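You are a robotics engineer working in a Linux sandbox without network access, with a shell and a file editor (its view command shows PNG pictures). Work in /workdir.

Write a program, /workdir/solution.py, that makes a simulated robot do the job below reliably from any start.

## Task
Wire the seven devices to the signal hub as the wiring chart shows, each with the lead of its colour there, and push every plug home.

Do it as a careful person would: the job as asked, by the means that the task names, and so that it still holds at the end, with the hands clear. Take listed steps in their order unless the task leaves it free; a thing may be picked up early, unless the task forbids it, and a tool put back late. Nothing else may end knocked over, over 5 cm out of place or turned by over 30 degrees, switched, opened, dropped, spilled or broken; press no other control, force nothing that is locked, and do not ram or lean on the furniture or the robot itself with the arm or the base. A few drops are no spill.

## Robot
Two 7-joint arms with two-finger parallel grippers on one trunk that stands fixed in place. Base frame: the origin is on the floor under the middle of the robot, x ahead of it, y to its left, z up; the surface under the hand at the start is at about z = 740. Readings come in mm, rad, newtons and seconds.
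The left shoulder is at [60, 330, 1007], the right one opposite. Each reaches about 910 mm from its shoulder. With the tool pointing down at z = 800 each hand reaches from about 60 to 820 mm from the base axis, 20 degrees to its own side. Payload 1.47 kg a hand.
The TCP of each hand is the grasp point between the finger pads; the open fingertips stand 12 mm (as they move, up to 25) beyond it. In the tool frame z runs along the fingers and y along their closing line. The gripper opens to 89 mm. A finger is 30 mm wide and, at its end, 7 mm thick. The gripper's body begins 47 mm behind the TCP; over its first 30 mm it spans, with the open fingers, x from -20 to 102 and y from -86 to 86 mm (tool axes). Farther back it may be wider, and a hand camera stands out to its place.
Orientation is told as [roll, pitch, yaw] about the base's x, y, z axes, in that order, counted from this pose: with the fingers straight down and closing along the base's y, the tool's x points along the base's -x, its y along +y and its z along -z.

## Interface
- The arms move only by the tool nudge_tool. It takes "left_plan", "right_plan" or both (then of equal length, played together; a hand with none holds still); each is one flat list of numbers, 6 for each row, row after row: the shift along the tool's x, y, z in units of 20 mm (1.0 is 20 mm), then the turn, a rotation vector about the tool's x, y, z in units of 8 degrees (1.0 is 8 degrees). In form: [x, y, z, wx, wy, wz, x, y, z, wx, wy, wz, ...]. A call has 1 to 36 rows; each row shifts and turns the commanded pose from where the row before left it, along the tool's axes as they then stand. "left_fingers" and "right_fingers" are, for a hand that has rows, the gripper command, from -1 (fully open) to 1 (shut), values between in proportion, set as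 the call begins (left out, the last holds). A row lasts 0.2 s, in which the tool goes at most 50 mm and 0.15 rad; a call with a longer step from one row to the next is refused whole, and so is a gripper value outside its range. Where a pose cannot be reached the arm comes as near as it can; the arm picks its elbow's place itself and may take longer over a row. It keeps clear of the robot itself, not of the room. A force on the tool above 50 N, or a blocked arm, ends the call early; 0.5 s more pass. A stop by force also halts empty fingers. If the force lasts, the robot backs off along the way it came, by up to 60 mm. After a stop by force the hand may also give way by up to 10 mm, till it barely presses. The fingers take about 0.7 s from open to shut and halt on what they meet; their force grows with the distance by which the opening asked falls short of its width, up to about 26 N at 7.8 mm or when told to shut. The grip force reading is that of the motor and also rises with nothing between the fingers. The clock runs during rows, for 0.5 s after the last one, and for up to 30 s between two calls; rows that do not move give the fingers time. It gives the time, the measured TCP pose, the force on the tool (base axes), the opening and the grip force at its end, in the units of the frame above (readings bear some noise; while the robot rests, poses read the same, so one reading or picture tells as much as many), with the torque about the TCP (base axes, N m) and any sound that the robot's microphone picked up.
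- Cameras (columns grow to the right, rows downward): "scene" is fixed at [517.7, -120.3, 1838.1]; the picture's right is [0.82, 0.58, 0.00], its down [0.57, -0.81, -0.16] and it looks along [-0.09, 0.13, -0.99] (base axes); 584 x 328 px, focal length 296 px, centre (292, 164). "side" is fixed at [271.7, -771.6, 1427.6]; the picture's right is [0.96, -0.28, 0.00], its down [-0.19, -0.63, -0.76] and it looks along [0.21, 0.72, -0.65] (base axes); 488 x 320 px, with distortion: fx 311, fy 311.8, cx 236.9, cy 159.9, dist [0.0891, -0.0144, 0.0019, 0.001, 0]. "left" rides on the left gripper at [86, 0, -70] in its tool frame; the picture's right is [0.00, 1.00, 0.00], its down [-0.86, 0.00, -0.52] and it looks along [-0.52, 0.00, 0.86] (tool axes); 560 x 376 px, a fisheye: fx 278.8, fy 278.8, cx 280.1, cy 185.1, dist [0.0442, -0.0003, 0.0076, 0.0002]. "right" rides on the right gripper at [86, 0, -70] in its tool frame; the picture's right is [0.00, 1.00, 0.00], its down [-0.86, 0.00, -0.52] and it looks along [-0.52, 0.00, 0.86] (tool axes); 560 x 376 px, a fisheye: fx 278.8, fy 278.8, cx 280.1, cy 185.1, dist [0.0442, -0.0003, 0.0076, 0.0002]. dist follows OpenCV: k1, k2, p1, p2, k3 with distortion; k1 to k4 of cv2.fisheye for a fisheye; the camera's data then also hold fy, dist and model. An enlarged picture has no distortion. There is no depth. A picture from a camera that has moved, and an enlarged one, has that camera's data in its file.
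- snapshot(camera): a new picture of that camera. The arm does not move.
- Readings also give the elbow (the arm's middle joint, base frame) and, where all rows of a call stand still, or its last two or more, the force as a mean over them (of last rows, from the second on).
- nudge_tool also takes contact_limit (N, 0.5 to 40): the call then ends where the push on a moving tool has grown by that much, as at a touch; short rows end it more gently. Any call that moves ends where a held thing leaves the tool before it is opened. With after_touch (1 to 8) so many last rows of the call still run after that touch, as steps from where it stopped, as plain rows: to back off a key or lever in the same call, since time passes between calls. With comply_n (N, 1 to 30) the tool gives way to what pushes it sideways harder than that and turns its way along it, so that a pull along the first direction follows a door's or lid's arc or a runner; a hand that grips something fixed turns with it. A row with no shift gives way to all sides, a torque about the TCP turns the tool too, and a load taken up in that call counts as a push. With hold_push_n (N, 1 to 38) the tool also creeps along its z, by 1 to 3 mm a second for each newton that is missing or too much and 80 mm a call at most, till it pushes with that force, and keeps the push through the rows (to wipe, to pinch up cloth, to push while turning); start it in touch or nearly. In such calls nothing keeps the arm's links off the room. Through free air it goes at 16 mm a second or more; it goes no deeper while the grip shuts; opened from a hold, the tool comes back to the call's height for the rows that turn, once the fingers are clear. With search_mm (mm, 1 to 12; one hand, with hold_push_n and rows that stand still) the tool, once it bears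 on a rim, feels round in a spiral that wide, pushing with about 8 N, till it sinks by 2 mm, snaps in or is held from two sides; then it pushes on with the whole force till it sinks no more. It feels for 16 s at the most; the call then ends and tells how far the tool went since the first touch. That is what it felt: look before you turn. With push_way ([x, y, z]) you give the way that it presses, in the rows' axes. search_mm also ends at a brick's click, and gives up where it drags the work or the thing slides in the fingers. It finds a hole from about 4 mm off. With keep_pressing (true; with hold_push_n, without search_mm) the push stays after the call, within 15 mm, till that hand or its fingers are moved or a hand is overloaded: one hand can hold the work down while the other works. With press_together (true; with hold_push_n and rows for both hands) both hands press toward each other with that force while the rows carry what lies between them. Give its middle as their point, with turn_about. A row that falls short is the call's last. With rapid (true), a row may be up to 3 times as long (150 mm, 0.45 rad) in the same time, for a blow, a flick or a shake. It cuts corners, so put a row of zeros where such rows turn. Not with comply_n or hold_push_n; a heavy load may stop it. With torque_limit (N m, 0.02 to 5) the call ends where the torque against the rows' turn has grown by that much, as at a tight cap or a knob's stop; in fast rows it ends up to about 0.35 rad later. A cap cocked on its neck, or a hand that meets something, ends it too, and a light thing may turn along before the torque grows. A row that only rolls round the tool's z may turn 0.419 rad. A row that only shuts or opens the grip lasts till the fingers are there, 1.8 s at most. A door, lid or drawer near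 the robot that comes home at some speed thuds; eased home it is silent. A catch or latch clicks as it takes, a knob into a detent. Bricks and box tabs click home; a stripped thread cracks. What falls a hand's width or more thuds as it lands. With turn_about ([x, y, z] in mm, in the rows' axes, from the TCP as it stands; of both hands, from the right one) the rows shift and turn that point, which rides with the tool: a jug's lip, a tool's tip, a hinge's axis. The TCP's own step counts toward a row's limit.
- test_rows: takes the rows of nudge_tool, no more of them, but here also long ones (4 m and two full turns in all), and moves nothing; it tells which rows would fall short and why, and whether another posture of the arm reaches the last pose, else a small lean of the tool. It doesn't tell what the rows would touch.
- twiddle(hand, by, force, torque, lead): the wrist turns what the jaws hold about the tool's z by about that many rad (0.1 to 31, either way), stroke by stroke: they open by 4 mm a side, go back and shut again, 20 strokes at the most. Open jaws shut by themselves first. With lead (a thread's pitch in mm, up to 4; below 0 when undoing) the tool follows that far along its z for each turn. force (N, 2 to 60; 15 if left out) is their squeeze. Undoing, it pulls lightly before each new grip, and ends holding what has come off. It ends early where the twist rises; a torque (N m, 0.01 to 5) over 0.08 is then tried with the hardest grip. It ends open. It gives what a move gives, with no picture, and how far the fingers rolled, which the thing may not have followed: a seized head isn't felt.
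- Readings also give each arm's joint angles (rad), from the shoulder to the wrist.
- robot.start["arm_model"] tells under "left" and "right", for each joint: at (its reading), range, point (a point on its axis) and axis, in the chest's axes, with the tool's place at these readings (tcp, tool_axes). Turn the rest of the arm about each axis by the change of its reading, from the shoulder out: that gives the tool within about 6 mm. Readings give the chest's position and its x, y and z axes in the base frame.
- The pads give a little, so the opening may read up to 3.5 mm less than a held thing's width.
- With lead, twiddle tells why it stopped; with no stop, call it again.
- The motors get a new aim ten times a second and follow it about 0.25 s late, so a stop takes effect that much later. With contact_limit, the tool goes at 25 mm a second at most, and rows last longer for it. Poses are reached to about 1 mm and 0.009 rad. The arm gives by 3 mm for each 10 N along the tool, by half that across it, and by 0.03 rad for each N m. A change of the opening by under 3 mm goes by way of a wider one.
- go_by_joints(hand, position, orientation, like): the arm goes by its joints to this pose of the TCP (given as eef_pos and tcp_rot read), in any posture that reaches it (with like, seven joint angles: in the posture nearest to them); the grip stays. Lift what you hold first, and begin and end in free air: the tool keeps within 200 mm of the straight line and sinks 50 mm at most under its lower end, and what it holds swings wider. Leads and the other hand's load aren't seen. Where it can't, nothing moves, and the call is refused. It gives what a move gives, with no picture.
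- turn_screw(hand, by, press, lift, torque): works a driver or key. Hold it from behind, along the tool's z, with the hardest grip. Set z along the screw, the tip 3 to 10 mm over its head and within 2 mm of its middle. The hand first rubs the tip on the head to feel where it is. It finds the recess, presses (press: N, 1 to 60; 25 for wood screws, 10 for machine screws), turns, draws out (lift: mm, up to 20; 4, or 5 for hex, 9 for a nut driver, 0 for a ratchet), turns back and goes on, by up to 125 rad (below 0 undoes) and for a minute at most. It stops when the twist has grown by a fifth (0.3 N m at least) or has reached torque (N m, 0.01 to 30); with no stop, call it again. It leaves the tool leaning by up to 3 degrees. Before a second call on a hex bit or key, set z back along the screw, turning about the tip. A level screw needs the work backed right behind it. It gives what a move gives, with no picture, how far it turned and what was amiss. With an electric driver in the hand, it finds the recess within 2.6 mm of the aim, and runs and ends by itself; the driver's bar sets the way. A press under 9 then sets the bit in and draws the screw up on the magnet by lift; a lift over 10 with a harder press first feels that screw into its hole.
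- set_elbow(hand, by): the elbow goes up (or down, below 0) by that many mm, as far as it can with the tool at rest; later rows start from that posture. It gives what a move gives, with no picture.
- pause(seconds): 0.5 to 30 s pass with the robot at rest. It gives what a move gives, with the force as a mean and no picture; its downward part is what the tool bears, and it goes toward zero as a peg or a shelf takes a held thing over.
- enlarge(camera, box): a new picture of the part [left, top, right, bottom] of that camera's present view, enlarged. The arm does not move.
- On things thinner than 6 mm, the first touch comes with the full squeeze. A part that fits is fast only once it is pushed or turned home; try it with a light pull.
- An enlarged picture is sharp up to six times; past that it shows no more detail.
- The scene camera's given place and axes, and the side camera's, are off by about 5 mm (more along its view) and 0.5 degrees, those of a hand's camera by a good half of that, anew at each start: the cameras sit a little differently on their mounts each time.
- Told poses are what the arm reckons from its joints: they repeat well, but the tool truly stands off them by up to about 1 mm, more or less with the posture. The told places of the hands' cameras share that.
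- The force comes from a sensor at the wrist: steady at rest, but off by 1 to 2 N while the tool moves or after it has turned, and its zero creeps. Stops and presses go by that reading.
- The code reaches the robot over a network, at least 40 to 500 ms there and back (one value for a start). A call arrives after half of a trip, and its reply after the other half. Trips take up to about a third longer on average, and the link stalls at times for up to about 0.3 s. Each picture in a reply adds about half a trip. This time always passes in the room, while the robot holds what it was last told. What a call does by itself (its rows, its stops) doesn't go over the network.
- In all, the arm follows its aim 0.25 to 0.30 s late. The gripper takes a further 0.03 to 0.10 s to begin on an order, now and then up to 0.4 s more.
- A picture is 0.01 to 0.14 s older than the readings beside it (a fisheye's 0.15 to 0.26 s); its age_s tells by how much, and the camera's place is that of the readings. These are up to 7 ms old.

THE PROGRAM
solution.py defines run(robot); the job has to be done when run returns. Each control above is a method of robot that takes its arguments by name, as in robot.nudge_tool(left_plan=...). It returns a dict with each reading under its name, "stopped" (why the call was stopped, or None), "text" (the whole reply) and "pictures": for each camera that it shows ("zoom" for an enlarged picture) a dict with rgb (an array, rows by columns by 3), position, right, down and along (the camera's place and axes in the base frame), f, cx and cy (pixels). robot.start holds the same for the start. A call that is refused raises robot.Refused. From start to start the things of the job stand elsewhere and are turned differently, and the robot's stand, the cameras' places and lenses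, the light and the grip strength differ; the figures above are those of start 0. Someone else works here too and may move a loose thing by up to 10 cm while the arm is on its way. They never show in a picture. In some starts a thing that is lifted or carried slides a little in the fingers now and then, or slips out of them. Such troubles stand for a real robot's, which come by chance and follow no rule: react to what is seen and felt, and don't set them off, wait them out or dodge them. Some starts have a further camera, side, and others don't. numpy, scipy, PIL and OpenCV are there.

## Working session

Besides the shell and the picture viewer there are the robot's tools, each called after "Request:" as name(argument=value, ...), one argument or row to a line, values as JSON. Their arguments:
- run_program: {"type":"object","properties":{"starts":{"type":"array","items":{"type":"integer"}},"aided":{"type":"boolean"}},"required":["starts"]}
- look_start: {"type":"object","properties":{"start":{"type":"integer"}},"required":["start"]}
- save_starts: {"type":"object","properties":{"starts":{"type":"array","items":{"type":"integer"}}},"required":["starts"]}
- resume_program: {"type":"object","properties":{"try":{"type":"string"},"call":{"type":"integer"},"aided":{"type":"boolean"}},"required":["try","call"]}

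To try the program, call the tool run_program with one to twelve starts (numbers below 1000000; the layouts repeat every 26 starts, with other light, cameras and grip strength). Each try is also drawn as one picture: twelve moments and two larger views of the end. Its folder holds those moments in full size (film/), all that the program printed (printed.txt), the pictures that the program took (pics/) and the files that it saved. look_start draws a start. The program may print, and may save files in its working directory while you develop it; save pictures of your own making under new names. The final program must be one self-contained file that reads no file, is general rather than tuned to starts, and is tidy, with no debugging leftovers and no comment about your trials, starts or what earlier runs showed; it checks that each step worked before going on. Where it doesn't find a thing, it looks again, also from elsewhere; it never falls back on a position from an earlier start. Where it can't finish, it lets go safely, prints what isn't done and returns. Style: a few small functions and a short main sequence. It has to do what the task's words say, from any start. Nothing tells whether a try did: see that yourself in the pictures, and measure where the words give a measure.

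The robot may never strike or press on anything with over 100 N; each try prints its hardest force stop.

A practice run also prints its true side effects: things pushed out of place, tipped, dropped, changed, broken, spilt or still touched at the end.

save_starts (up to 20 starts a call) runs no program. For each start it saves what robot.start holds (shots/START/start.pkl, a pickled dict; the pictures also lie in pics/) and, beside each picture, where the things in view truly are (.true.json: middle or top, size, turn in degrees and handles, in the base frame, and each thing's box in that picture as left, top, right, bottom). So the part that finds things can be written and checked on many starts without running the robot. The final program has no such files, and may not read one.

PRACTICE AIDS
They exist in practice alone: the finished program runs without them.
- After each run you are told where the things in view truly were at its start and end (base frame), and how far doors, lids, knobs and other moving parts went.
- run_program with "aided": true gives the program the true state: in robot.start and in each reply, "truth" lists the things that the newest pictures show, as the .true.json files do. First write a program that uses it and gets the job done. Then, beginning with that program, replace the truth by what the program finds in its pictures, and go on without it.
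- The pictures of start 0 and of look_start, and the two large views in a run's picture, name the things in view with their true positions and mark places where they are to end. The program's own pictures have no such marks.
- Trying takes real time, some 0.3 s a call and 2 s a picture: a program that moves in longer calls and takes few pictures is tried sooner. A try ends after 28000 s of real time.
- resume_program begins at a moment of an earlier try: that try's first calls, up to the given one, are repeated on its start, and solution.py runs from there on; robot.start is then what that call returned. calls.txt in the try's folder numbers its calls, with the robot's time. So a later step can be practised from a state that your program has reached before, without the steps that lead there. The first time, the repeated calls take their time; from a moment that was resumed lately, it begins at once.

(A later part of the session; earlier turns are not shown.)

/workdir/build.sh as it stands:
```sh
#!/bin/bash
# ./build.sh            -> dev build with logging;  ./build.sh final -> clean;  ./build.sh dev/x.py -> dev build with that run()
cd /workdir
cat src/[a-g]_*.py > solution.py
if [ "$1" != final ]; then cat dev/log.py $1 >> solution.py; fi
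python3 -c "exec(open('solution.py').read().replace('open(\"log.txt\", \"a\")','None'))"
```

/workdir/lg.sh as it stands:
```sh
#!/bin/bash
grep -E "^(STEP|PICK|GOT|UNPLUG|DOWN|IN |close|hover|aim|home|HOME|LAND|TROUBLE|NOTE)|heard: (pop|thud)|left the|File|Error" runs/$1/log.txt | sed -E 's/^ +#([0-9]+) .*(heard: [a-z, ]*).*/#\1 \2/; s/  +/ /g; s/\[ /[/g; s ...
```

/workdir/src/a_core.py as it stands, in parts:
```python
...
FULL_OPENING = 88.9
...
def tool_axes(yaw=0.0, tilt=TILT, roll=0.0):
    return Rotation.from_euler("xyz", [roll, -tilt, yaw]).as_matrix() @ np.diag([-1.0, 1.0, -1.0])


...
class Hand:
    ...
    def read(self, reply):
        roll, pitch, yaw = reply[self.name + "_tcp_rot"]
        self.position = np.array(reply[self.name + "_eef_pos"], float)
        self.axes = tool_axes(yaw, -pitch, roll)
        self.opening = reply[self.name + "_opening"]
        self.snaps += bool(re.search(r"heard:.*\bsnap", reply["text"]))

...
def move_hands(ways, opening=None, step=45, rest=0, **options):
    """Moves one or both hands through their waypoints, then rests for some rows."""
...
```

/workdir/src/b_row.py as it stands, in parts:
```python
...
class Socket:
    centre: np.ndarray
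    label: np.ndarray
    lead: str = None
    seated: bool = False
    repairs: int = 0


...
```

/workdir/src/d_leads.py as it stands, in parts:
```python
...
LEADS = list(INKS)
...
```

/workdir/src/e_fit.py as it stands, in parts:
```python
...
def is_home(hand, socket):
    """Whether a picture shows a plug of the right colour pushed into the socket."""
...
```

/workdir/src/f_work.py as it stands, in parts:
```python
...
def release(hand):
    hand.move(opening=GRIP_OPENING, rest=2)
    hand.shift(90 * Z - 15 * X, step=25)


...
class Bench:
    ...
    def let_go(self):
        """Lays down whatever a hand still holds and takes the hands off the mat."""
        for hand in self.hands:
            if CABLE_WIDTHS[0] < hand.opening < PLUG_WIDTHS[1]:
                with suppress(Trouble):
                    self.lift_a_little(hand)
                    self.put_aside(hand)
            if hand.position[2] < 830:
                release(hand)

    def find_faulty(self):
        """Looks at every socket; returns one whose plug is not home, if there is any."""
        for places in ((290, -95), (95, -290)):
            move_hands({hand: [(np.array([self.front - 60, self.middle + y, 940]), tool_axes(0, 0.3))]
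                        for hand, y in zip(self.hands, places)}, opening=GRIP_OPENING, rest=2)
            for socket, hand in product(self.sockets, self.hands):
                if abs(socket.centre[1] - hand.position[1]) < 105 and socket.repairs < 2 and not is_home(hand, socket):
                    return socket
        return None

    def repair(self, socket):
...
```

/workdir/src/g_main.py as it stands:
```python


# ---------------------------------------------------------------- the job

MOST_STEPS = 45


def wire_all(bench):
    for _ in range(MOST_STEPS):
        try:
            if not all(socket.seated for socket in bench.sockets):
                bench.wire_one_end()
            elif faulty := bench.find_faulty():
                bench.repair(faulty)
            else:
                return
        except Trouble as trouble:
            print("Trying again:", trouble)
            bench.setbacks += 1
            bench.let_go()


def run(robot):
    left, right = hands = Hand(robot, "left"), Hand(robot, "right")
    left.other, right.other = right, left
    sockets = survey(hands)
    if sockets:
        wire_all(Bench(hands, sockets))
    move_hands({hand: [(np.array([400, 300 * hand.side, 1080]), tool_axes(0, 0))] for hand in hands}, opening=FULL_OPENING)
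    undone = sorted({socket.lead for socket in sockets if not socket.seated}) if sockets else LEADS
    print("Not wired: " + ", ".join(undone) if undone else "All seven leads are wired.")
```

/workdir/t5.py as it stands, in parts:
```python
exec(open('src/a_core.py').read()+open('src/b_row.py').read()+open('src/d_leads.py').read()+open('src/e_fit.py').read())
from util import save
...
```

```bash
cd /workdir && python3 - <<'E'
import re
def sub(f,a,b):
    s=open(f).read(); assert s.count(a)==1,(f,a,s.count(a)); open(f,'w').write(s.replace(a,b))
sub('src/b_row.py',"    seated: bool = False\n","    seated: bool = False\n    faulty: bool = False\n")
sub('src/f_work.py','''        """Looks at every socket; returns one whose plug is not home, if there is any."""''','''        """Looks at every socket; returns one whose plug is not home and can be put right, if there is any."""''')
sub('src/f_work.py','''                if abs(socket.centre[1] - hand.position[1]) < 105 and socket.repairs < 2 and not is_home(hand, socket):
                    return socket
        return None
''','''                if abs(socket.centre[1] - hand.position[1]) < 105:
                    socket.faulty = not is_home(hand, socket)
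        return next((socket for socket in self.sockets if socket.faulty and socket.repairs < 2), None)
''')
sub('src/f_work.py','''            if hand.position[2] < 830:
                release(hand)
''','''            if hand.position[2] < 830:
                with suppress(Trouble):
                    release(hand)
''')
sub('src/g_main.py','''    move_hands({hand: [(np.array([400, 300 * hand.side, 1080]), tool_axes(0, 0))] for hand in hands}, opening=FULL_OPENING)
    undone = sorted({socket.lead for socket in sockets if not socket.seated}) if sockets else LEADS
''','''    with suppress(Trouble):
        move_hands({hand: [(np.array([400, 300 * hand.side, 1080]), tool_axes(0, 0))] for hand in hands}, opening=FULL_OPENING)
    undone = sorted({socket.lead for socket in sockets if socket.faulty or not socket.seated}) if sockets else LEADS
''')
E
./build.sh && nproc
```

```text
2
```

Request:
run_program(
  starts=[27,29,30,31,32,33],
)

```text
start 27: the program ran to its end; ended at 720 s after 435 calls; force stops 0; side effects: none; picture: runs/018_start27/film.png
truly, at the start (base frame, mm): white lead middle [391.0, 287.0, 743.0]; white plug middle [527.0, 258.0, 747.0], turned -113.0 degrees; white plug middle [506.0, 209.0, 747.0], turned -113.0 degrees; orange lead middle [394.0, 144.0, 743.0]; orange plug middle [533.0, 136.0, 747.0], turned -104.0 degrees; orange plug middle [520.0, 84.0, 747.0], turned -104.0 degrees; black lead middle [470.0, 40.0, 743.0]; black plug middle [601.0, 93.0, 747.0], turned -89.0 degrees; black plug middle [602.0, 39.0, 747.0], turned -89.0 degrees; yellow lead middle [447.0, -109.0, 743.0]; yellow plug middle [567.0, -37.0, 747.0], turned -70.0 degrees; yellow plug middle [585.0, -88.0, 747.0], turned -70.0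 degrees; grey lead middle [425.0, -225.0, 744.0]; grey plug middle [542.0, -148.0, 747.0], turned -71.0 degrees; grey plug middle [562.0, -198.0, 748.0], turned -69.0 degrees; blue lead middle [429.0, -250.0, 745.0]
truly, at the end (base frame, mm): white lead middle [556.0, -230.0, 760.0]; white plug middle [664.0, -159.0, 774.0], turned 89.0 degrees; white plug middle [664.0, -367.0, 774.0], turned -90.0 degrees; orange lead middle [545.0, 157.0, 761.0]; orange plug middle [664.0, 31.0, 774.0], turned -90.0 degrees; orange plug middle [662.0, 277.0, 775.0], turned 124.0 degrees; black lead middle [541.0, -129.0, 753.0]; black plug middle [664.0, -7.0, 774.0], turned -90.0 degrees; black plug middle [664.0, -227.0, 774.0], turned -90.0 degrees; yellow lead middle [530.0, 133.0, 760.0]; yellow plug middle [664.0, 207.0, 774.0], turned -89.0 degrees; yellow plug middle [664.0, 69.0, 774.0], turned -90.0 degrees; grey lead middle [560.0, -282.0, 753.0]; grey plug middle [664.0, -437.0, 774.0], turned 90.0 degrees; grey plug middle [664.0, -121.0, 774.0], turned -90.0 degrees; blue lead middle [534.0, 46.0, 756.0]
Trying again: the fingers found nothing fit to hold
Trying again: the right hand did not arrive (out of reach)
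Trying again: the fingers find no room
Trying again: the fingers find no room
All seven leads are wired.

start 29: the program ran to its end; ended at 885 s after 420 calls; force stops 0; side effects: none; picture: runs/018_start29/film.png
truly, at the start (base frame, mm): white lead middle [350.0, 254.0, 743.0]; white plug middle [488.0, 278.0, 747.0], turned -91.0 degrees; white plug middle [486.0, 224.0, 747.0], turned -91.0 degrees; orange lead middle [409.0, 153.0, 743.0]; orange plug middle [548.0, 156.0, 747.0], turned -100.0 degrees; orange plug middle [539.0, 103.0, 747.0], turned -100.0 degrees; black lead middle [426.0, 54.0, 743.0]; black plug middle [566.0, 53.0, 747.0], turned -101.0 degrees; black plug middle [555.0, 0.0, 747.0], turned -101.0 degrees; yellow lead middle [406.0, -123.0, 745.0]; yellow plug middle [524.0, -46.0, 747.0], turned -66.0 degrees; yellow plug middle [542.0, -94.0, 747.0], turned -72.0 degrees; grey lead middle [413.0, -165.0, 744.0]; grey plug middle [552.0, -170.0, 747.0], turned -101.0 degrees; grey plug middle [540.0, -222.0, 747.0], turned -104.0 degrees; blue lead middle [388.0, -340.0, 743.0]
truly, at the end (base frame, mm): white lead middle [488.0, -269.0, 755.0]; white plug middle [614.0, -159.0, 774.0], turned -90.0 degrees; white plug middle [614.0, -367.0, 774.0], turned -91.0 degrees; orange lead middle [496.0, 156.0, 763.0]; orange plug middle [614.0, 31.0, 774.0], turned -90.0 degrees; orange plug middle [614.0, 277.0, 774.0], turned -142.0 degrees; black lead middle [496.0, -122.0, 760.0]; black plug middle [614.0, -227.0, 774.0], turned 63.0 degrees; black plug middle [614.0, -7.0, 774.0], turned -90.0 degrees; yellow lead middle [484.0, 149.0, 766.0]; yellow plug middle [614.0, 69.0, 774.0], turned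 -90.0 degrees; yellow plug middle [614.0, 207.0, 773.0], turned 89.0 degrees; grey lead middle [540.0, -257.0, 763.0]; grey plug middle [614.0, -121.0, 774.0], turned 90.0 degrees; grey plug middle [614.0, -437.0, 774.0], turned -73.0 degrees; blue lead middle [484.0, 41.0, 760.0]
Trying again: the fingers find no room
Trying again: the fingers find no room
Trying again: the fingers find no room
Trying again: the grey plug does not go in
Trying again: the grey lead is not where it was seen
All seven leads are wired.

start 30: the program ran to its end; ended at 1278 s after 716 calls; force stops 0; side effects: none; picture: runs/018_start30/film.png
truly, at the start (base frame, mm): white lead middle [417.0, 356.0, 743.0]; white plug middle [556.0, 376.0, 747.0], turned -93.0 degrees; white plug middle [553.0, 322.0, 747.0], turned -93.0 degrees; orange lead middle [412.0, 241.0, 743.0]; orange plug middle [551.0, 228.0, 747.0], turned -107.0 degrees; orange plug middle [536.0, 176.0, 747.0], turned -107.0 degrees; black lead middle [421.0, 149.0, 743.0]; black plug middle [559.0, 130.0, 747.0], turned -109.0 degrees; black plug middle [542.0, 79.0, 747.0], turned -109.0 degrees; yellow lead middle [385.0, 38.0, 743.0]; yellow plug middle [524.0, 31.0, 747.0], turned -104.0 degrees; yellow plug middle [512.0, -21.0, 747.0], turned -104.0 degrees; grey lead middle [442.0, -106.0, 743.0]; grey plug middle [581.0, -89.0, 747.0], turned -94.0 degrees; grey plug middle [577.0, -143.0, 747.0], turned -94.0 degrees; blue lead middle [358.0, -235.0, 743.0]
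truly, at the end (base frame, mm): white lead middle [487.0, -207.0, 755.0]; white plug middle [614.0, -109.0, 774.0], turned -90.0 degrees; white plug middle [614.0, -317.0, 774.0], turned -90.0 degrees; orange lead middle [502.0, 209.0, 761.0]; orange plug middle [614.0, 81.0, 774.0], turned -90.0 degrees; orange plug middle [614.0, 327.0, 774.0], turned -35.0 degrees; black lead middle [488.0, -64.0, 757.0]; black plug middle [614.0, 43.0, 775.0], turned -90.0 degrees; black plug middle [614.0, -177.0, 775.0], turned -90.0 degrees; yellow lead middle [473.0, 124.0, 766.0]; yellow plug middle [423.0, 146.0, 752.0], turned -122.0 degrees; yellow plug middle [424.0, 160.0, 763.0], turned 96.0 degrees; grey lead middle [506.0, -225.0, 754.0]; grey plug middle [614.0, -71.0, 774.0], turned -90.0 degrees; grey plug middle [614.0, -387.0, 774.0], turned -90.0 degrees; blue lead middle [484.0, 99.0, 755.0]
Trying again: the fingers find no room
Trying again: the fingers find no room
Trying again: the fingers found nothing fit to hold
Trying again: the fingers found nothing fit to hold
Trying again: the fingers found nothing fit to hold
Trying again: the fingers found nothing fit to hold
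Trying again: the fingers found nothing fit to hold
Trying again: the fingers found nothing fit to hold
Trying again: the fingers found nothing fit to hold
Trying again: the yellow lead is not where it was seen
Trying again: something lies on the yellow plug
Trying again: the yellow lead is not where it was seen
Trying again: the yellow lead is not where it was seen
Trying again: the yellow lead is not where it was seen
Trying again: the fingers found nothing fit to hold
Trying again: the fingers found nothing fit to hold
Trying again: the fingers found nothing fit to hold
Trying again: the fingers found nothing fit to hold
Trying again: the fingers found nothing fit to hold
Trying again: the fingers found nothing fit to hold
Trying again: the fingers found nothing fit to hold
Not wired: yellow

start 31: the program ran to its end; ended at 727 s after 382 calls; force stops 0; side effects: none; picture: runs/018_start31/film.png
truly, at the start (base frame, mm): white lead middle [435.0, 247.0, 743.0]; white plug middle [552.0, 323.0, 747.0], turned -68.0 degrees; white plug middle [573.0, 273.0, 747.0], turned -68.0 degrees; orange lead middle [359.0, 140.0, 745.0]; orange plug middle [486.0, 197.0, 747.0], turned -78.0 degrees; orange plug middle [498.0, 145.0, 747.0], turned -78.0 degrees; black lead middle [403.0, 116.0, 743.0]; black plug middle [542.0, 92.0, 747.0], turned -114.0 degrees; black plug middle [521.0, 42.0, 747.0], turned -108.0 degrees; yellow lead middle [434.0, 7.0, 743.0]; yellow plug middle [572.0, -12.0, 747.0], turned -109.0 degrees; yellow plug middle [554.0, -63.0, 747.0], turned -109.0 degrees; grey lead middle [415.0, -106.0, 743.0]; grey plug middle [555.0, -111.0, 747.0], turned -103.0 degrees; grey plug middle [542.0, -164.0, 747.0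], turned -103.0 degrees; blue lead middle [339.0, -272.0, 743.0]
truly, at the end (base frame, mm): white lead middle [505.0, -240.0, 775.0]; white plug middle [614.0, -317.0, 774.0], turned 93.0 degrees; white plug middle [614.0, -109.0, 774.0], turned -89.0 degrees; orange lead middle [492.0, 206.0, 755.0]; orange plug middle [614.0, 327.0, 773.0], turned -92.0 degrees; orange plug middle [614.0, 81.0, 774.0], turned -90.0 degrees; black lead middle [488.0, -66.0, 755.0]; black plug middle [614.0, 43.0, 774.0], turned -90.0 degrees; black plug middle [614.0, -177.0, 774.0], turned -90.0 degrees; yellow lead middle [493.0, 185.0, 756.0]; yellow plug middle [614.0, 119.0, 774.0], turned -90.0 degrees; yellow plug middle [614.0, 257.0, 774.0], turned -90.0 degrees; grey lead middle [545.0, -224.0, 763.0]; grey plug middle [614.0, -71.0, 774.0], turned -90.0 degrees; grey plug middle [614.0, -387.0, 774.0], turned -39.0 degrees; blue lead middle [484.0, 91.0, 756.0]
Trying again: the grey plug does not go in
All seven leads are wired.

start 32: the program ran to its end; ended at 1064 s after 529 calls; force stops 0; side effects: none; picture: runs/018_start32/film.png
truly, at the start (base frame, mm): white lead middle [355.0, 332.0, 743.0]; white plug middle [493.0, 352.0, 747.0], turned -93.0 degrees; white plug middle [490.0, 298.0, 747.0], turned -93.0 degrees; orange lead middle [402.0, 236.0, 743.0]; orange plug middle [538.0, 264.0, 747.0], turned -90.0 degrees; orange plug middle [539.0, 210.0, 747.0], turned -90.0 degrees; black lead middle [363.0, 109.0, 743.0]; black plug middle [502.0, 130.0, 747.0], turned -93.0 degrees; black plug middle [499.0, 76.0, 748.0], turned -92.0 degrees; yellow lead middle [400.0, 66.0, 744.0]; yellow plug middle [539.0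, 28.0, 747.0], turned -115.0 degrees; yellow plug middle [506.0, -17.0, 747.0], turned -113.0 degrees; grey lead middle [426.0, -127.0, 743.0]; grey plug middle [559.0, -84.0, 747.0], turned -83.0 degrees; grey plug middle [566.0, -138.0, 747.0], turned -83.0 degrees; blue lead middle [414.0, -205.0, 743.0]
truly, at the end (base frame, mm): white lead middle [486.0, -160.0, 757.0]; white plug middle [614.0, -59.0, 774.0], turned -90.0 degrees; white plug middle [614.0, -267.0, 774.0], turned -90.0 degrees; orange lead middle [513.0, 247.0, 760.0]; orange plug middle [614.0, 131.0, 774.0], turned -90.0 degrees; orange plug middle [614.0, 377.0, 775.0], turned 89.0 degrees; black lead middle [488.0, -20.0, 754.0]; black plug middle [614.0, 93.0, 774.0], turned -90.0 degrees; black plug middle [614.0, -127.0, 774.0], turned -90.0 degrees; yellow lead middle [482.0, 231.0, 753.0]; yellow plug middle [614.0, 307.0, 774.0], turned -90.0 degrees; yellow plug middle [614.0, 169.0, 774.0], turned -90.0 degrees; grey lead middle [538.0, -187.0, 758.0]; grey plug middle [614.0, -21.0, 774.0], turned 90.0 degrees; grey plug middle [614.0, -337.0, 774.0], turned -90.0 degrees; blue lead middle [492.0, 148.0, 766.0]
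Looking again: the left hand did not arrive (out of reach)
Looking again: the left hand did not arrive (out of reach)
Trying again: the grey plug does not go in
Trying again: the fingers find no room
All seven leads are wired.

start 33: the program ran to its end; ended at 1307 s after 668 calls; force stops 0; side effects: none; picture: runs/018_start33/film.png
truly, at the start (base frame, mm): white lead middle [284.0, 307.0, 743.0]; white plug middle [411.0, 366.0, 747.0], turned -76.0 degrees; white plug middle [424.0, 314.0, 747.0], turned -76.0 degrees; orange lead middle [372.0, 229.0, 745.0]; orange plug middle [490.0, 296.0, 747.0], turned -78.0 degrees; orange plug middle [514.0, 246.0, 747.0], turned -81.0 degrees; black lead middle [374.0, 203.0, 744.0]; black plug middle [512.0, 188.0, 748.0], turned -104.0 degrees; black plug middle [499.0, 137.0, 747.0], turned -107.0 degrees; yellow lead middle [396.0, -25.0, 743.0]; yellow plug middle [510.0, 54.0, 747.0], turned -66.0 degrees; yellow plug middle [532.0, 5.0, 747.0], turned -66.0 degrees; grey lead middle [362.0, -141.0, 743.0]; grey plug middle [482.0, -71.0, 747.0], turned -71.0 degrees; grey plug middle [500.0, -122.0, 747.0], turned -71.0 degrees; blue lead middle [304.0, -241.0, 744.0]
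truly, at the end (base frame, mm): white lead middle [462.0, -188.0, 774.0]; white plug middle [563.0, -267.0, 774.0], turned 90.0 degrees; white plug middle [564.0, -59.0, 774.0], turned -90.0 degrees; orange lead middle [445.0, 262.0, 761.0]; orange plug middle [564.0, 131.0, 774.0], turned -90.0 degrees; orange plug middle [564.0, 377.0, 774.0], turned 93.0 degrees; black lead middle [464.0, -41.0, 796.0]; black plug middle [564.0, 93.0, 774.0], turned -95.0 degrees; black plug middle [563.0, -127.0, 775.0], turned -92.0 degrees; yellow lead middle [445.0, 229.0, 768.0]; yellow plug middle [564.0, 307.0, 774.0], turned -3.0 degrees; yellow plug middle [564.0, 169.0, 774.0], turned -90.0 degrees; grey lead middle [458.0, -184.0, 756.0]; grey plug middle [564.0, -337.0, 774.0], turned 90.0 degrees; grey plug middle [563.0, -21.0, 773.0], turned -89.0 degrees; blue lead middle [434.0, 140.0, 758.0]
Trying again: the left hand did not arrive (stopped in row 14 (left hand): the held thing left the tool; the commanded pose is now the measured one)
Trying again: the white plug does not go in
Trying again: the white plug does not go in
Trying again: the white plug does not go in
Trying again: the white plug does not go in
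Trying again: the white plug does not go in
Trying again: the white plug does not go in
Trying again: the white plug does not go in
Trying again: something lies on the black plug
Trying again: the fingers find no room
All seven leads are wired.
```

```bash
cd /workdir && for s in 27 29 30; do echo "== $s"; ./lg.sh 018_start$s 110; done
```

```text
== 27
STEP 0#15|r grey [560 -199] 22|close 1.17 0.3|hover [557.6 -200.3 747.4] [20.7 -0.2] 0.74|GOT 15.2|LAND [463 -339]|aim [3.5 -0.5 -2.1] [-0.2 0.1] 0.82|IN -121.0
 1#36|r grey [512 -298] 15|close 1.35 0.5|hover [509.9 -298.3 747.7] [14.6 6.3] 0.53|GOT 17.9|aim [1.1 -0.2 1.2] [-0.4 4.9] 0.73|IN -437.0
 2#55|l black [600 93] 0|close 1.54 0.0|hover [597.3 93.5 747.2] [1.6 0.7] 0.76|GOT 15.2|LAND [508 -119]|aim [3.3 1 -3.2] [0 0.9] 0.84|IN -6.0
 3#76|r black [539 -165] -22|close 1.5 0.4|hover [540.6 -162.8 747.4] [-19.3 0.3] 0.76|GOT 15.2|aim [3.2 -0.2 -4.8] [-0.3 0.4] 0.69|IN -228.0
 4#95|l orange [531 138] -15|close 1.58 0.0|hover [529.2 138.3 747.6] [-14.1 0.7] 0.83|GOT 15.2|LAND [553 201]|aim [3.3 0.7 -2.5] [0.2 0.7] 0.84|IN 32.0
 5#116|l orange [560 192] 38|close 1.52 0.0|hover [557.8 191 747.5] [41.6 0.3] 0.79|GOT 15.2|aim [2.3 1 -2.3] [0.3 0.7] 0.85|IN 278.0
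 6#135|r blue [552 -318] -53|close 1.59 0.1|hover [551.6 -316.6 747.4] [-53.5 -0.2] 0.78|GOT 15.2|LAND [463 91]|aim [4.8 -0.1 -2.9] [-0.4 1.5] 0.84|IN -44.0
 7#156|l blue [521 87] 7|close 1.54 0.0|hover [520 86.3 747.6] [3.7 0.5] 0.76|GOT 15.2|aim [2.4 1 -3] [0.2 1.3] 0.86|IN 138.0
 8#175|r red [629 -387] 0|close 1.55 0.0|hover [625.1 -387.5 747.4] [0 0.2] 0.85|GOT 15.2|LAND [463 -279]|aim [2.1 -0.4 -2.2] [-0.3 0.8] 0.87|IN -83.0
 9#196|r red [486 -276] -53|close 1.59 0.0|hover [484.7 -273.2 747.5] [-52.3 0.1] 0.73| #206 t338 r rows2 {'right_fingers': 1.0} at [484.1, -266.6, 782.9] [0.011, -0.166, -0.915] F[0.2, -0.1, 1.4] |TROUBLE the fingers found nothing fit to hold
 10#208|UNPLUG r red -83.0|#218 heard: pop|LAND [553 -309]|aim [2.2 -0.5 -1.8] [0.3 -0.6] 0.89|IN -83.0
 11#229|r red [566 -295] -60|close 1.54 0.0|hover [566.5 -294 747.3] [-58.2 -0.3] 0.79|GOT 14.8|aim [3.8 -0.5 -2.4] [-0.4 0.8] 0.89|IN -298.0
 12#248|r white [503 212] -22|close 1.56 0.4|hover [502.8 209.8 747.4] [-22.7 0.3] 0.73|GOT 15.6|TROUBLE the right hand did not arrive (out of reach)|TROUBLE the right hand did not arrive (out of reach)
 13#260|#261 heard: thud|#261 heard: thud|l white [404 146] 150|close 1.3 0.0|hover [403.9 145.5 747.7] [147.6 -0.1] 0.75|GOT 14.8|LAND [463 -29]|DOWN [463 -39]
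 14#277|r yellow [582 -90] 22|close 1.5 0.4|hover [580.8 -89.9 747.4] [19.9 0.4] 0.85|GOT 14.8|LAND [463 -99]|aim [4.5 -0.1 -3] [-0.3 0.5] 0.85|IN 70.0
 15#298|l yellow [477 -66] -38|close 1.58 0.9|hover [475.1 -64.7 747.5] [-33.4 0.5] 0.87|TROUBLE the fingers find no room
 16#309|UNPLUG l yellow 70.0|#319 heard: pop|LAND [463 261]|aim [1.1 0.9 -2.2] [-0 0.1] 0.85|IN 70.0
 17#330|l yellow [476 299] 53|close 1.59 0.0|hover [473.6 297.5 747.3] [52.1 0.1] 0.71|GOT 15.2|aim [1.6 0.8 -3.3] [0.8 0.5] 0.86|IN 208.0
 18#349|r white [471 -37] -15|close 1.51 1.4|hover [468.1 -36.2 747.5] [-13.2 -0.9] 0.8|TROUBLE the fingers find no room
 19#360|PICK_CABLE l white [374 2] -22|close 1.02 3.7|GOT 3.1|LAND [508 -119]|DOWN [393 -60]
 20#377|r white [414 -85] 38|close 1.05 0.7|hover [411.6 -85.3 747.9] [39 0.1] 0.5|GOT 15.2|LAND [478 -379]|aim [0.3 -0.2 -1.2] [0.1 13.5] 0.82|IN -160.0
 21#398|r white [477 -337] -68|close 1.31 0.3|hover [478.8 -337.7 747.3] [-64.3 -0.6] 0.66|GOT 15.2|aim [2.7 -0.2 -3.1] [-0.3 -0.1] 0.62|IN -367.0
 22#417|home [-1.4 -1.2 0.1] [1.2 0.5] 0.71|HOME orange True|home [-0.9 -0.1 -0] [0.8 -1] 0.69|HOME yellow True|home [-0.4 0.1 0.1] [0.1 -0.6] 0.61|HOME blue True|home [-1.6 -0.2 0.1] [0.9 1.3] 0.69|HOME red True|home [-1.2 0.2 0.1] [0.3 0.3] 0.65|HOME grey True|home [-1.3 0.8 0] [0.1 -0] 0.68|HOME white True|home [-0.4 0.8 -0] [-0.5 -0.7] 0.61|HOME black True|home [-0.6 0.1 0.2] [0.4 -0.7] 0.69|HOME yellow True|home [-0.7 -0.3 0.1] [0.1 0.1] 0.71|HOME orange True|home [-0.5 -0.6 0] [0.7 -0.2] 0.62|HOME black True|home [-0.2 0.3 0.1] [-0.3 -0.6] 0.65|HOME blue True|home [-0.5 1.4 0.2] [-0.2 1.1] 0.64|HOME red True|home [-1.3 1 0.2] [-0.3 -0.7] 0.66|HOME red True|home [-0.3 0.8 0.3] [1.2 3.1] 0.54|HOME white True|home [-1.4 0.9 0] [-0.5 0.4] 0.5|HOME grey True|
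== 29
STEP 0#15|r grey [552 -166] -7|close 1.08 0.1|hover [557.3 -168.9 747.3] [169.3 0.2] 0.52|TROUBLE the fingers find no room
 1#26|r grey [539 -219] -15|close 1.03 0.3|hover [544.6 -221.4 747.3] [165.9 0.7] 0.51|TROUBLE the fingers find no room
 2#37|l orange [546 159] -7|close 1.56 0.0|hover [543.1 157.9 747.5] [-9.5 0.6] 0.84|GOT 14.7|LAND [412 262]|aim [1.7 0.5 -2.4] [-0.1 3.8] 0.88|IN 33.0
 3#58|l orange [444 254] 53|close 1.59 0.5|hover [441.5 252.5 747.5] [53 0.4] 0.73|GOT 15.0|aim [2 0.6 -2.8] [0.4 0.3] 0.87|IN 279.0
 4#77|r yellow [521 -45] 22|close 1.58 0.0|hover [519.7 -46.7 747.5] [23.9 0.5] 0.81|GOT 15.0|LAND [412 152]|aim [2.6 1 -3] [0.3 0.9] 0.85|IN 71.0
 5#98|l yellow [458 128] -30|close 1.47 0.6|hover [459.3 125 747.7] [-35 -3.3] 0.63|GOT 17.5|aim [-4.1 0.4 1.9] [0 -1.8] 0.74|IN 208.0
 6#117|r blue [527 -339] 7|close 1.53 0.0|hover [523.7 -340.4 747.4] [10.3 0.4] 0.73|GOT 15.0|LAND [412 92]|aim [3.2 1 -2.4] [0.3 1.4] 0.84|IN -44.0
 7#138|l blue [396 56] 30|close 1.54 0.3|hover [394.4 56.1 747.3] [32.5 0.6] 0.77|GOT 15.0|aim [2.5 0.4 -4] [0.3 1.1] 0.85|IN 138.0
 8#157|r red [454 -370] 38|close 1.58 0.0|hover [451 -373 747.7] [36.9 0.3] 0.8|GOT 15.0|LAND [457 -288]|aim [2.5 0.8 -2.9] [0.1 0.5] 0.85|IN -80.0
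 9#178|r red [496 -282] -30|close 1.52 0.0|hover [495.5 -284.6 747.5] [-32.8 0.4] 0.82|GOT 14.7|aim [3.4 1 -2.2] [0.3 1] 0.84|IN -295.0
 10#197|l black [552 2] -15|close 1.49 0.0|hover [550.5 1.9 747.1] [-11.2 1.1] 0.83|GOT 15.0|LAND [412 -88]|aim [3.1 0.4 -4] [0 4] 0.88|IN -6.0
 11#218|r black [490 -76] 7|close 1.55 0.7|hover [488.7 -78.5 747.2] [8.7 1] 0.74|GOT 15.0|aim [3.8 0.8 -3.1] [-0.2 2.7] 0.67|IN -224.0
 12#237|l white [486 282] 0|close 1.44 0.1|hover [483.1 279.4 747.5] [-3.7 0.4] 0.78|GOT 15.0|LAND [412 -88]|DOWN [412 -98]
 13#254|r white [419 -91] -15|close 1.56 0.2|hover [415.2 -90.5 747.6] [-15.2 -0] 0.79|GOT 15.0|LAND [457 -368]|aim [2.7 1.2 -2.7] [0.1 -0.2] 0.74|IN -156.0
 14#275|r white [462 -369] -45|close 1.53 0.0|hover [461.5 -369.3 747.5] [-44.3 0.3] 0.73|GOT 14.7|aim [2.7 1.3 -2.6] [-0.1 1] 0.6|IN -365.0
 15#294|r grey [542 -192] -60|close 1.17 1.1|hover [541.5 -196 747.5] [-63.9 -0.2] 0.53|TROUBLE the fingers find no room
 16#305|PICK_CABLE r grey [508 -135] -60|close 1.03 3.9|GOT 3.1|LAND [457 -378]|DOWN [342 -436]
 17#322|r grey [488 -363] 7|close 1.21 0.0|hover [494.6 -361.6 747.6] [-169.3 0.9] 0.51|GOT 15.0|LAND [412 -348]|aim [0.4 0.5 0.1] [-1.1 1.2] 0.52|aim [0.1 1.4 -1] [1.3 -1.9] 0.52|TROUBLE the grey plug does not go in|DOWN [412 -58]
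 18#355|r grey [492 -336] -15|TROUBLE the grey lead is not where it was seen
 19#362|r grey [424 -54] -150|close 1.11 0.4|hover [424.1 -54 747.7] [-148.9 -0] 0.56|GOT 15.0|LAND [412 -348]|aim [2.8 1.4 -1.4] [-0.4 -1.9] 0.7|IN -118.0
 20#383|r grey [440 -295] 45|close 1.25 0.1|hover [439.4 -296.5 747.7] [46.3 0.1] 0.73|GOT 15.0|aim [0.8 1.1 -4.7] [0.3 1.5] 0.77|IN -435.0
 21#402|home [-0.9 -0.1 0.2] [0.6 0.2] 0.68|HOME orange True|home [-1.6 -0 0.1] [0.5 0.5] 0.52|HOME yellow True|home [-0.4 0.1 0.2] [0.6 0.1] 0.65|HOME blue True|home [-1 1.1 0.4] [-1.2 1] 0.68|HOME red True|home [-0.5 -0.6 0.1] [0.8 0.2] 0.61|HOME grey True|home [-0.4 -0.4 0.1] [0.4 -0.3] 0.66|HOME white True|home [-0.3 0.1 -0] [-0.2 0.3] 0.6|HOME black True|home [-0.9 -0.4 0.3] [-0.2 1.5] 0.71|HOME yellow True|home [-0.4 0 0.3] [0.8 2.5] 0.73|HOME orange True|home [-0.6 0.1 0.1] [0.8 -0.1] 0.63|HOME black True|home [-0.7 0.4 0.3] [0.7 0.1] 0.66|HOME blue True|home [-1.1 0.6 0.2] [-1.7 1.2] 0.69|HOME red True|home [-0.7 0.3 0.2] [0.2 -0.1] 0.65|HOME red True|home [-0.6 0.6 0.1] [-0.1 0.9] 0.53|HOME white True|home [-0.7 0.4 0] [-0.3 0.2] 0.58|HOME grey True|
== 30
STEP 0#15|l orange [548 227] -15|close 1.56 0.0|hover [546 228.8 747.5] [-16.6 0.4] 0.81|GOT 14.8|LAND [455 301]|aim [1.7 0.7 -1.7] [0.1 -0.5] 0.85|IN 80.0
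 1#36|l orange [554 287] 38|close 1.5 0.4|hover [553.8 287.7 747.5] [33.8 0] 0.8|GOT 15.1|aim [2.7 1.1 -3] [0.1 0.6] 0.83|IN 327.0
 2#55|l yellow [522 31] -15|close 1.57 0.0|hover [518.9 32.3 747.4] [-13.8 0.4] 0.83|GOT 15.1|LAND [410 271]|aim [2.2 0.9 -2.9] [0.1 3.5] 0.87|IN 118.0
 3#76|l yellow [393 298] 82|close 1.56 0.0|hover [393.2 296.8 747.6] [78.2 -0.2] 0.82|GOT 15.1|aim [-0.7 0.2 -5.8] [1.2 15.1] 0.75|IN 257.0
 4#95|r blue [494 -244] 7|close 1.58 0.0|hover [492.2 -244.2 747.4] [7.4 -0.2] 0.79|GOT 15.1|LAND [410 91]|aim [3.7 0.3 -2.9] [-0 0] 0.84|IN 4.0
 5#116|l blue [425 41] 7|close 1.52 0.0|hover [421.9 43.2 747.5] [9.8 0.1] 0.75|GOT 14.8|aim [2 0.6 -2.2] [-0.1 0.8] 0.88|IN 187.0
 6#135|r red [552 -370] 0|close 1.6 0.0|hover [549.4 -370.5 747.4] [1.5 -0] 0.86|GOT 15.1|LAND [455 -239]|aim [3.2 0.6 -3] [0.5 4.5] 0.86|IN -33.0
 7#157|r red [425 -277] -68|close 1.58 0.1|hover [425.2 -274.8 747.4] [-65.6 -0.6] 0.7|GOT 15.7|aim [5.2 0.6 -2.4] [-0.5 0.2] 0.86|IN -247.0
 8#176|r grey [578 -88] 0|close 1.29 0.0|hover [576.2 -87.8 747.4] [-3.8 -0.1] 0.79|GOT 14.8|LAND [455 -299]|aim [2 0.4 -3.5] [0.3 3.5] 0.84|IN -71.0
 9#197|r grey [497 -287] -22|close 1.37 0.0|hover [495 -286.4 747.4] [-24.2 0.1] 0.78|GOT 15.1|aim [4.6 0.6 -2.5] [0.2 0.5] 0.82|IN -385.0
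 10#216|l white [551 376] 0|close 1.45 0.0|hover [550.5 376.1 747.6] [-2.8 0.2] 0.79|GOT 14.8|LAND [410 -19]|aim [1.6 0.8 -3] [0.1 2.6] 0.82|IN -108.0
 11#237|UNPLUG r white -108.0|#247 heard: pop|LAND [440 -329]|aim [3.5 0.6 -2.8] [-0 3.1] 0.83|IN -108.0
 12#258|r white [471 -299] -7|close 1.5 0.4|hover [468.2 -298.4 748] [-6.7 0.6] 0.72|GOT 14.8|aim [3.2 0.4 -1.8] [0.3 1] 0.65|IN -316.0
 13#277|l black [558 131] -22|close 1.43 0.1|hover [553.5 131.1 747.9] [-18 0.1] 0.72|GOT 15.1|#288 heard: pop, pop|LAND [410 -79]|aim [0.5 0.8 -0.8] [-0.3 1.2] 0.79|IN 42.0
 14#298|r black [462 -38] 0|close 1.51 0.6|hover [462.1 -35.7 747] [3.4 -0.2] 0.77|TROUBLE the fingers find no room
 15#309|UNPLUG l black 42.0|#319 heard: pop|LAND [410 -99]|aim [2.3 0.7 -4] [-0.3 -1.8] 0.85|IN 42.0
 16#330|r black [452 -77] -7|close 1.56 0.5|hover [449.9 -76.7 747.2] [-8.9 -0.1] 0.8|TROUBLE the fingers find no room
 17#341|UNPLUG l black 42.0|#351 heard: pop|LAND [410 -119]|aim [2.1 0.9 -2.1] [0.1 0.9] 0.89|IN 42.0
 18#363|r black [458 -157] 0|close 1.31 1.6|hover [459.5 -156.3 747.9] [6.7 -5.5] 0.57|GOT 15.1|aim [2.1 0.2 -1.7] [-0.4 -3.9] 0.75|IN -176.0
 19#383|home [-0.1 -0.4 0.2] [-0.3 0.5] 0.69|HOME orange True|home [-0.3 -0.2 0.1] [-0.2 0.1] 0.38|HOME yellow False|home [0.2 -0.5 0.2] [0.1 -0.3] 0.64|HOME blue True|home [0.9 1.2 0.3] [1.2 -0.3] 0.69|HOME red True|home [0.8 0.2 0.1] [0.3 0.2] 0.66|HOME grey True|home [0.8 -0 0.1] [0.3 -0] 0.68|HOME white True|home [1.5 -0.4 -0] [0.2 -1.1] 0.6|HOME black True|home [0.5 -0.1 0.1] [1.1 -0.3] 0.37|HOME yellow False|home [-0.1 0.4 0.1] [0.1 0.4] 0.73|HOME orange True|home [1.1 -0.1 0] [0.3 -1.1] 0.66|HOME black True|home [0.5 0.5 0.2] [-0.9 0.5] 0.68|HOME blue True|home [0.6 -0.1 0.3] [-0.2 -0.2] 0.67|HOME red True|home [0.1 -0.2 0.1] [-0.3 0.1] 0.68|HOME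 red True|home [0.9 -0.2 0.3] [-0 2.6] 0.52|HOME white True|home [0 -0.4 0.1] [-0.5 0.3] 0.6|HOME grey True|UNPLUG l yellow 257.0|TROUBLE the fingers found nothing fit to hold
 20#406|UNPLUG l yellow 118.0|TROUBLE the fingers found nothing fit to hold
 21#417|PICK_CABLE l yellow [455 115] -128|close 1.1 3.4|GOT 2.9|LAND [410 291]|DOWN [340 351]
 22#434|PICK_CABLE l yellow [318 362] -60|close 1.07 3.4|GOT 2.9|LAND [500 221]|DOWN [340 280]
 23#451|PICK_CABLE l yellow [329 382] -128|close 1.1 1.6|TROUBLE the fingers found nothing fit to hold
 24#463|PICK_CABLE l yellow [372 392] -38|close 1.1 3.2|TROUBLE the fingers found nothing fit to hold
 25#475|PICK_CABLE l yellow [384 382] -38|close 1.09 3.1|TROUBLE the fingers found nothing fit to hold
 26#487|PICK_CABLE l yellow [395 365] -30|close 1.09 3.3|TROUBLE the fingers found nothing fit to hold
 27#499|PICK_CABLE l yellow [357 395] -30|close 1.1 3.0|TROUBLE the fingers found nothing fit to hold
 28#511|PICK_CABLE l yellow [332 413] -22|close 1.09 2.7|GOT 3.2|LAND [410 281]|DOWN [340 338]
 29#528|PICK_CABLE l yellow [324 454] -172|TROUBLE the yellow lead is not where it was seen
 30#535|PICK_CABLE l yellow [380 440] -30|close 1.1 3.3|GOT 2.9|LAND [500 221]|DOWN [340 280]
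 31#552|l yellow [434 254] 68|close 1.04 3.0|hover [436.8 255.8 747.3] [36.4 -9.4] 0.38|TROUBLE something lies on the yellow plug
 32#559|PICK_CABLE l yellow [351 340] -15|TROUBLE the yellow lead is not where it was seen
 33#566|PICK_CABLE l yellow [363 329] -22|TROUBLE the yellow lead is not where it was seen
 34#573|PICK_CABLE l yellow [338 329] -7|TROUBLE the yellow lead is not where it was seen
 35#580|PICK_CABLE l yellow [362 278] -135|close 1.1 3.4|GOT 3.2|LAND [500 221]|DOWN [340 281]
 36#597|PICK_CABLE l yellow [473 356] -15|close 1.1 3.2|TROUBLE the fingers found nothing fit to hold
 37#609|PICK_CABLE l yellow [458 355] -7|close 1.1 3.1|TROUBLE the fingers found nothing fit to hold
 38#621|PICK_CABLE l yellow [486 349] -15|close 1.09 3.2|TROUBLE the fingers found nothing fit to hold
 39#633|PICK_CABLE l yellow [443 356] -7|close 1.05 3.3|TROUBLE the fingers found nothing fit to hold
 40#645|PICK_CABLE l yellow [377 331] -165|close 1.06 2.0|GOT 5.2|LAND [470 101]|DOWN [340 160]
 41#662|PICK_CABLE l yellow [464 220] -7|close 1.09 3.3|TROUBLE the fingers found nothing fit to hold
 42#674|PICK_CABLE l yellow [498 214] -15|close 1.08 3.2|TROUBLE the fingers found nothing fit to hold
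 43#686|PICK_CABLE l yellow [480 221] -15|close 1.1 3.3|GOT 2.9|LAND [410 311]|DOWN [340 369]
 44#703|PICK_CABLE l yellow [506 62] -172|close 1.1 3.0|TROUBLE the fingers found nothing fit to hold|
```

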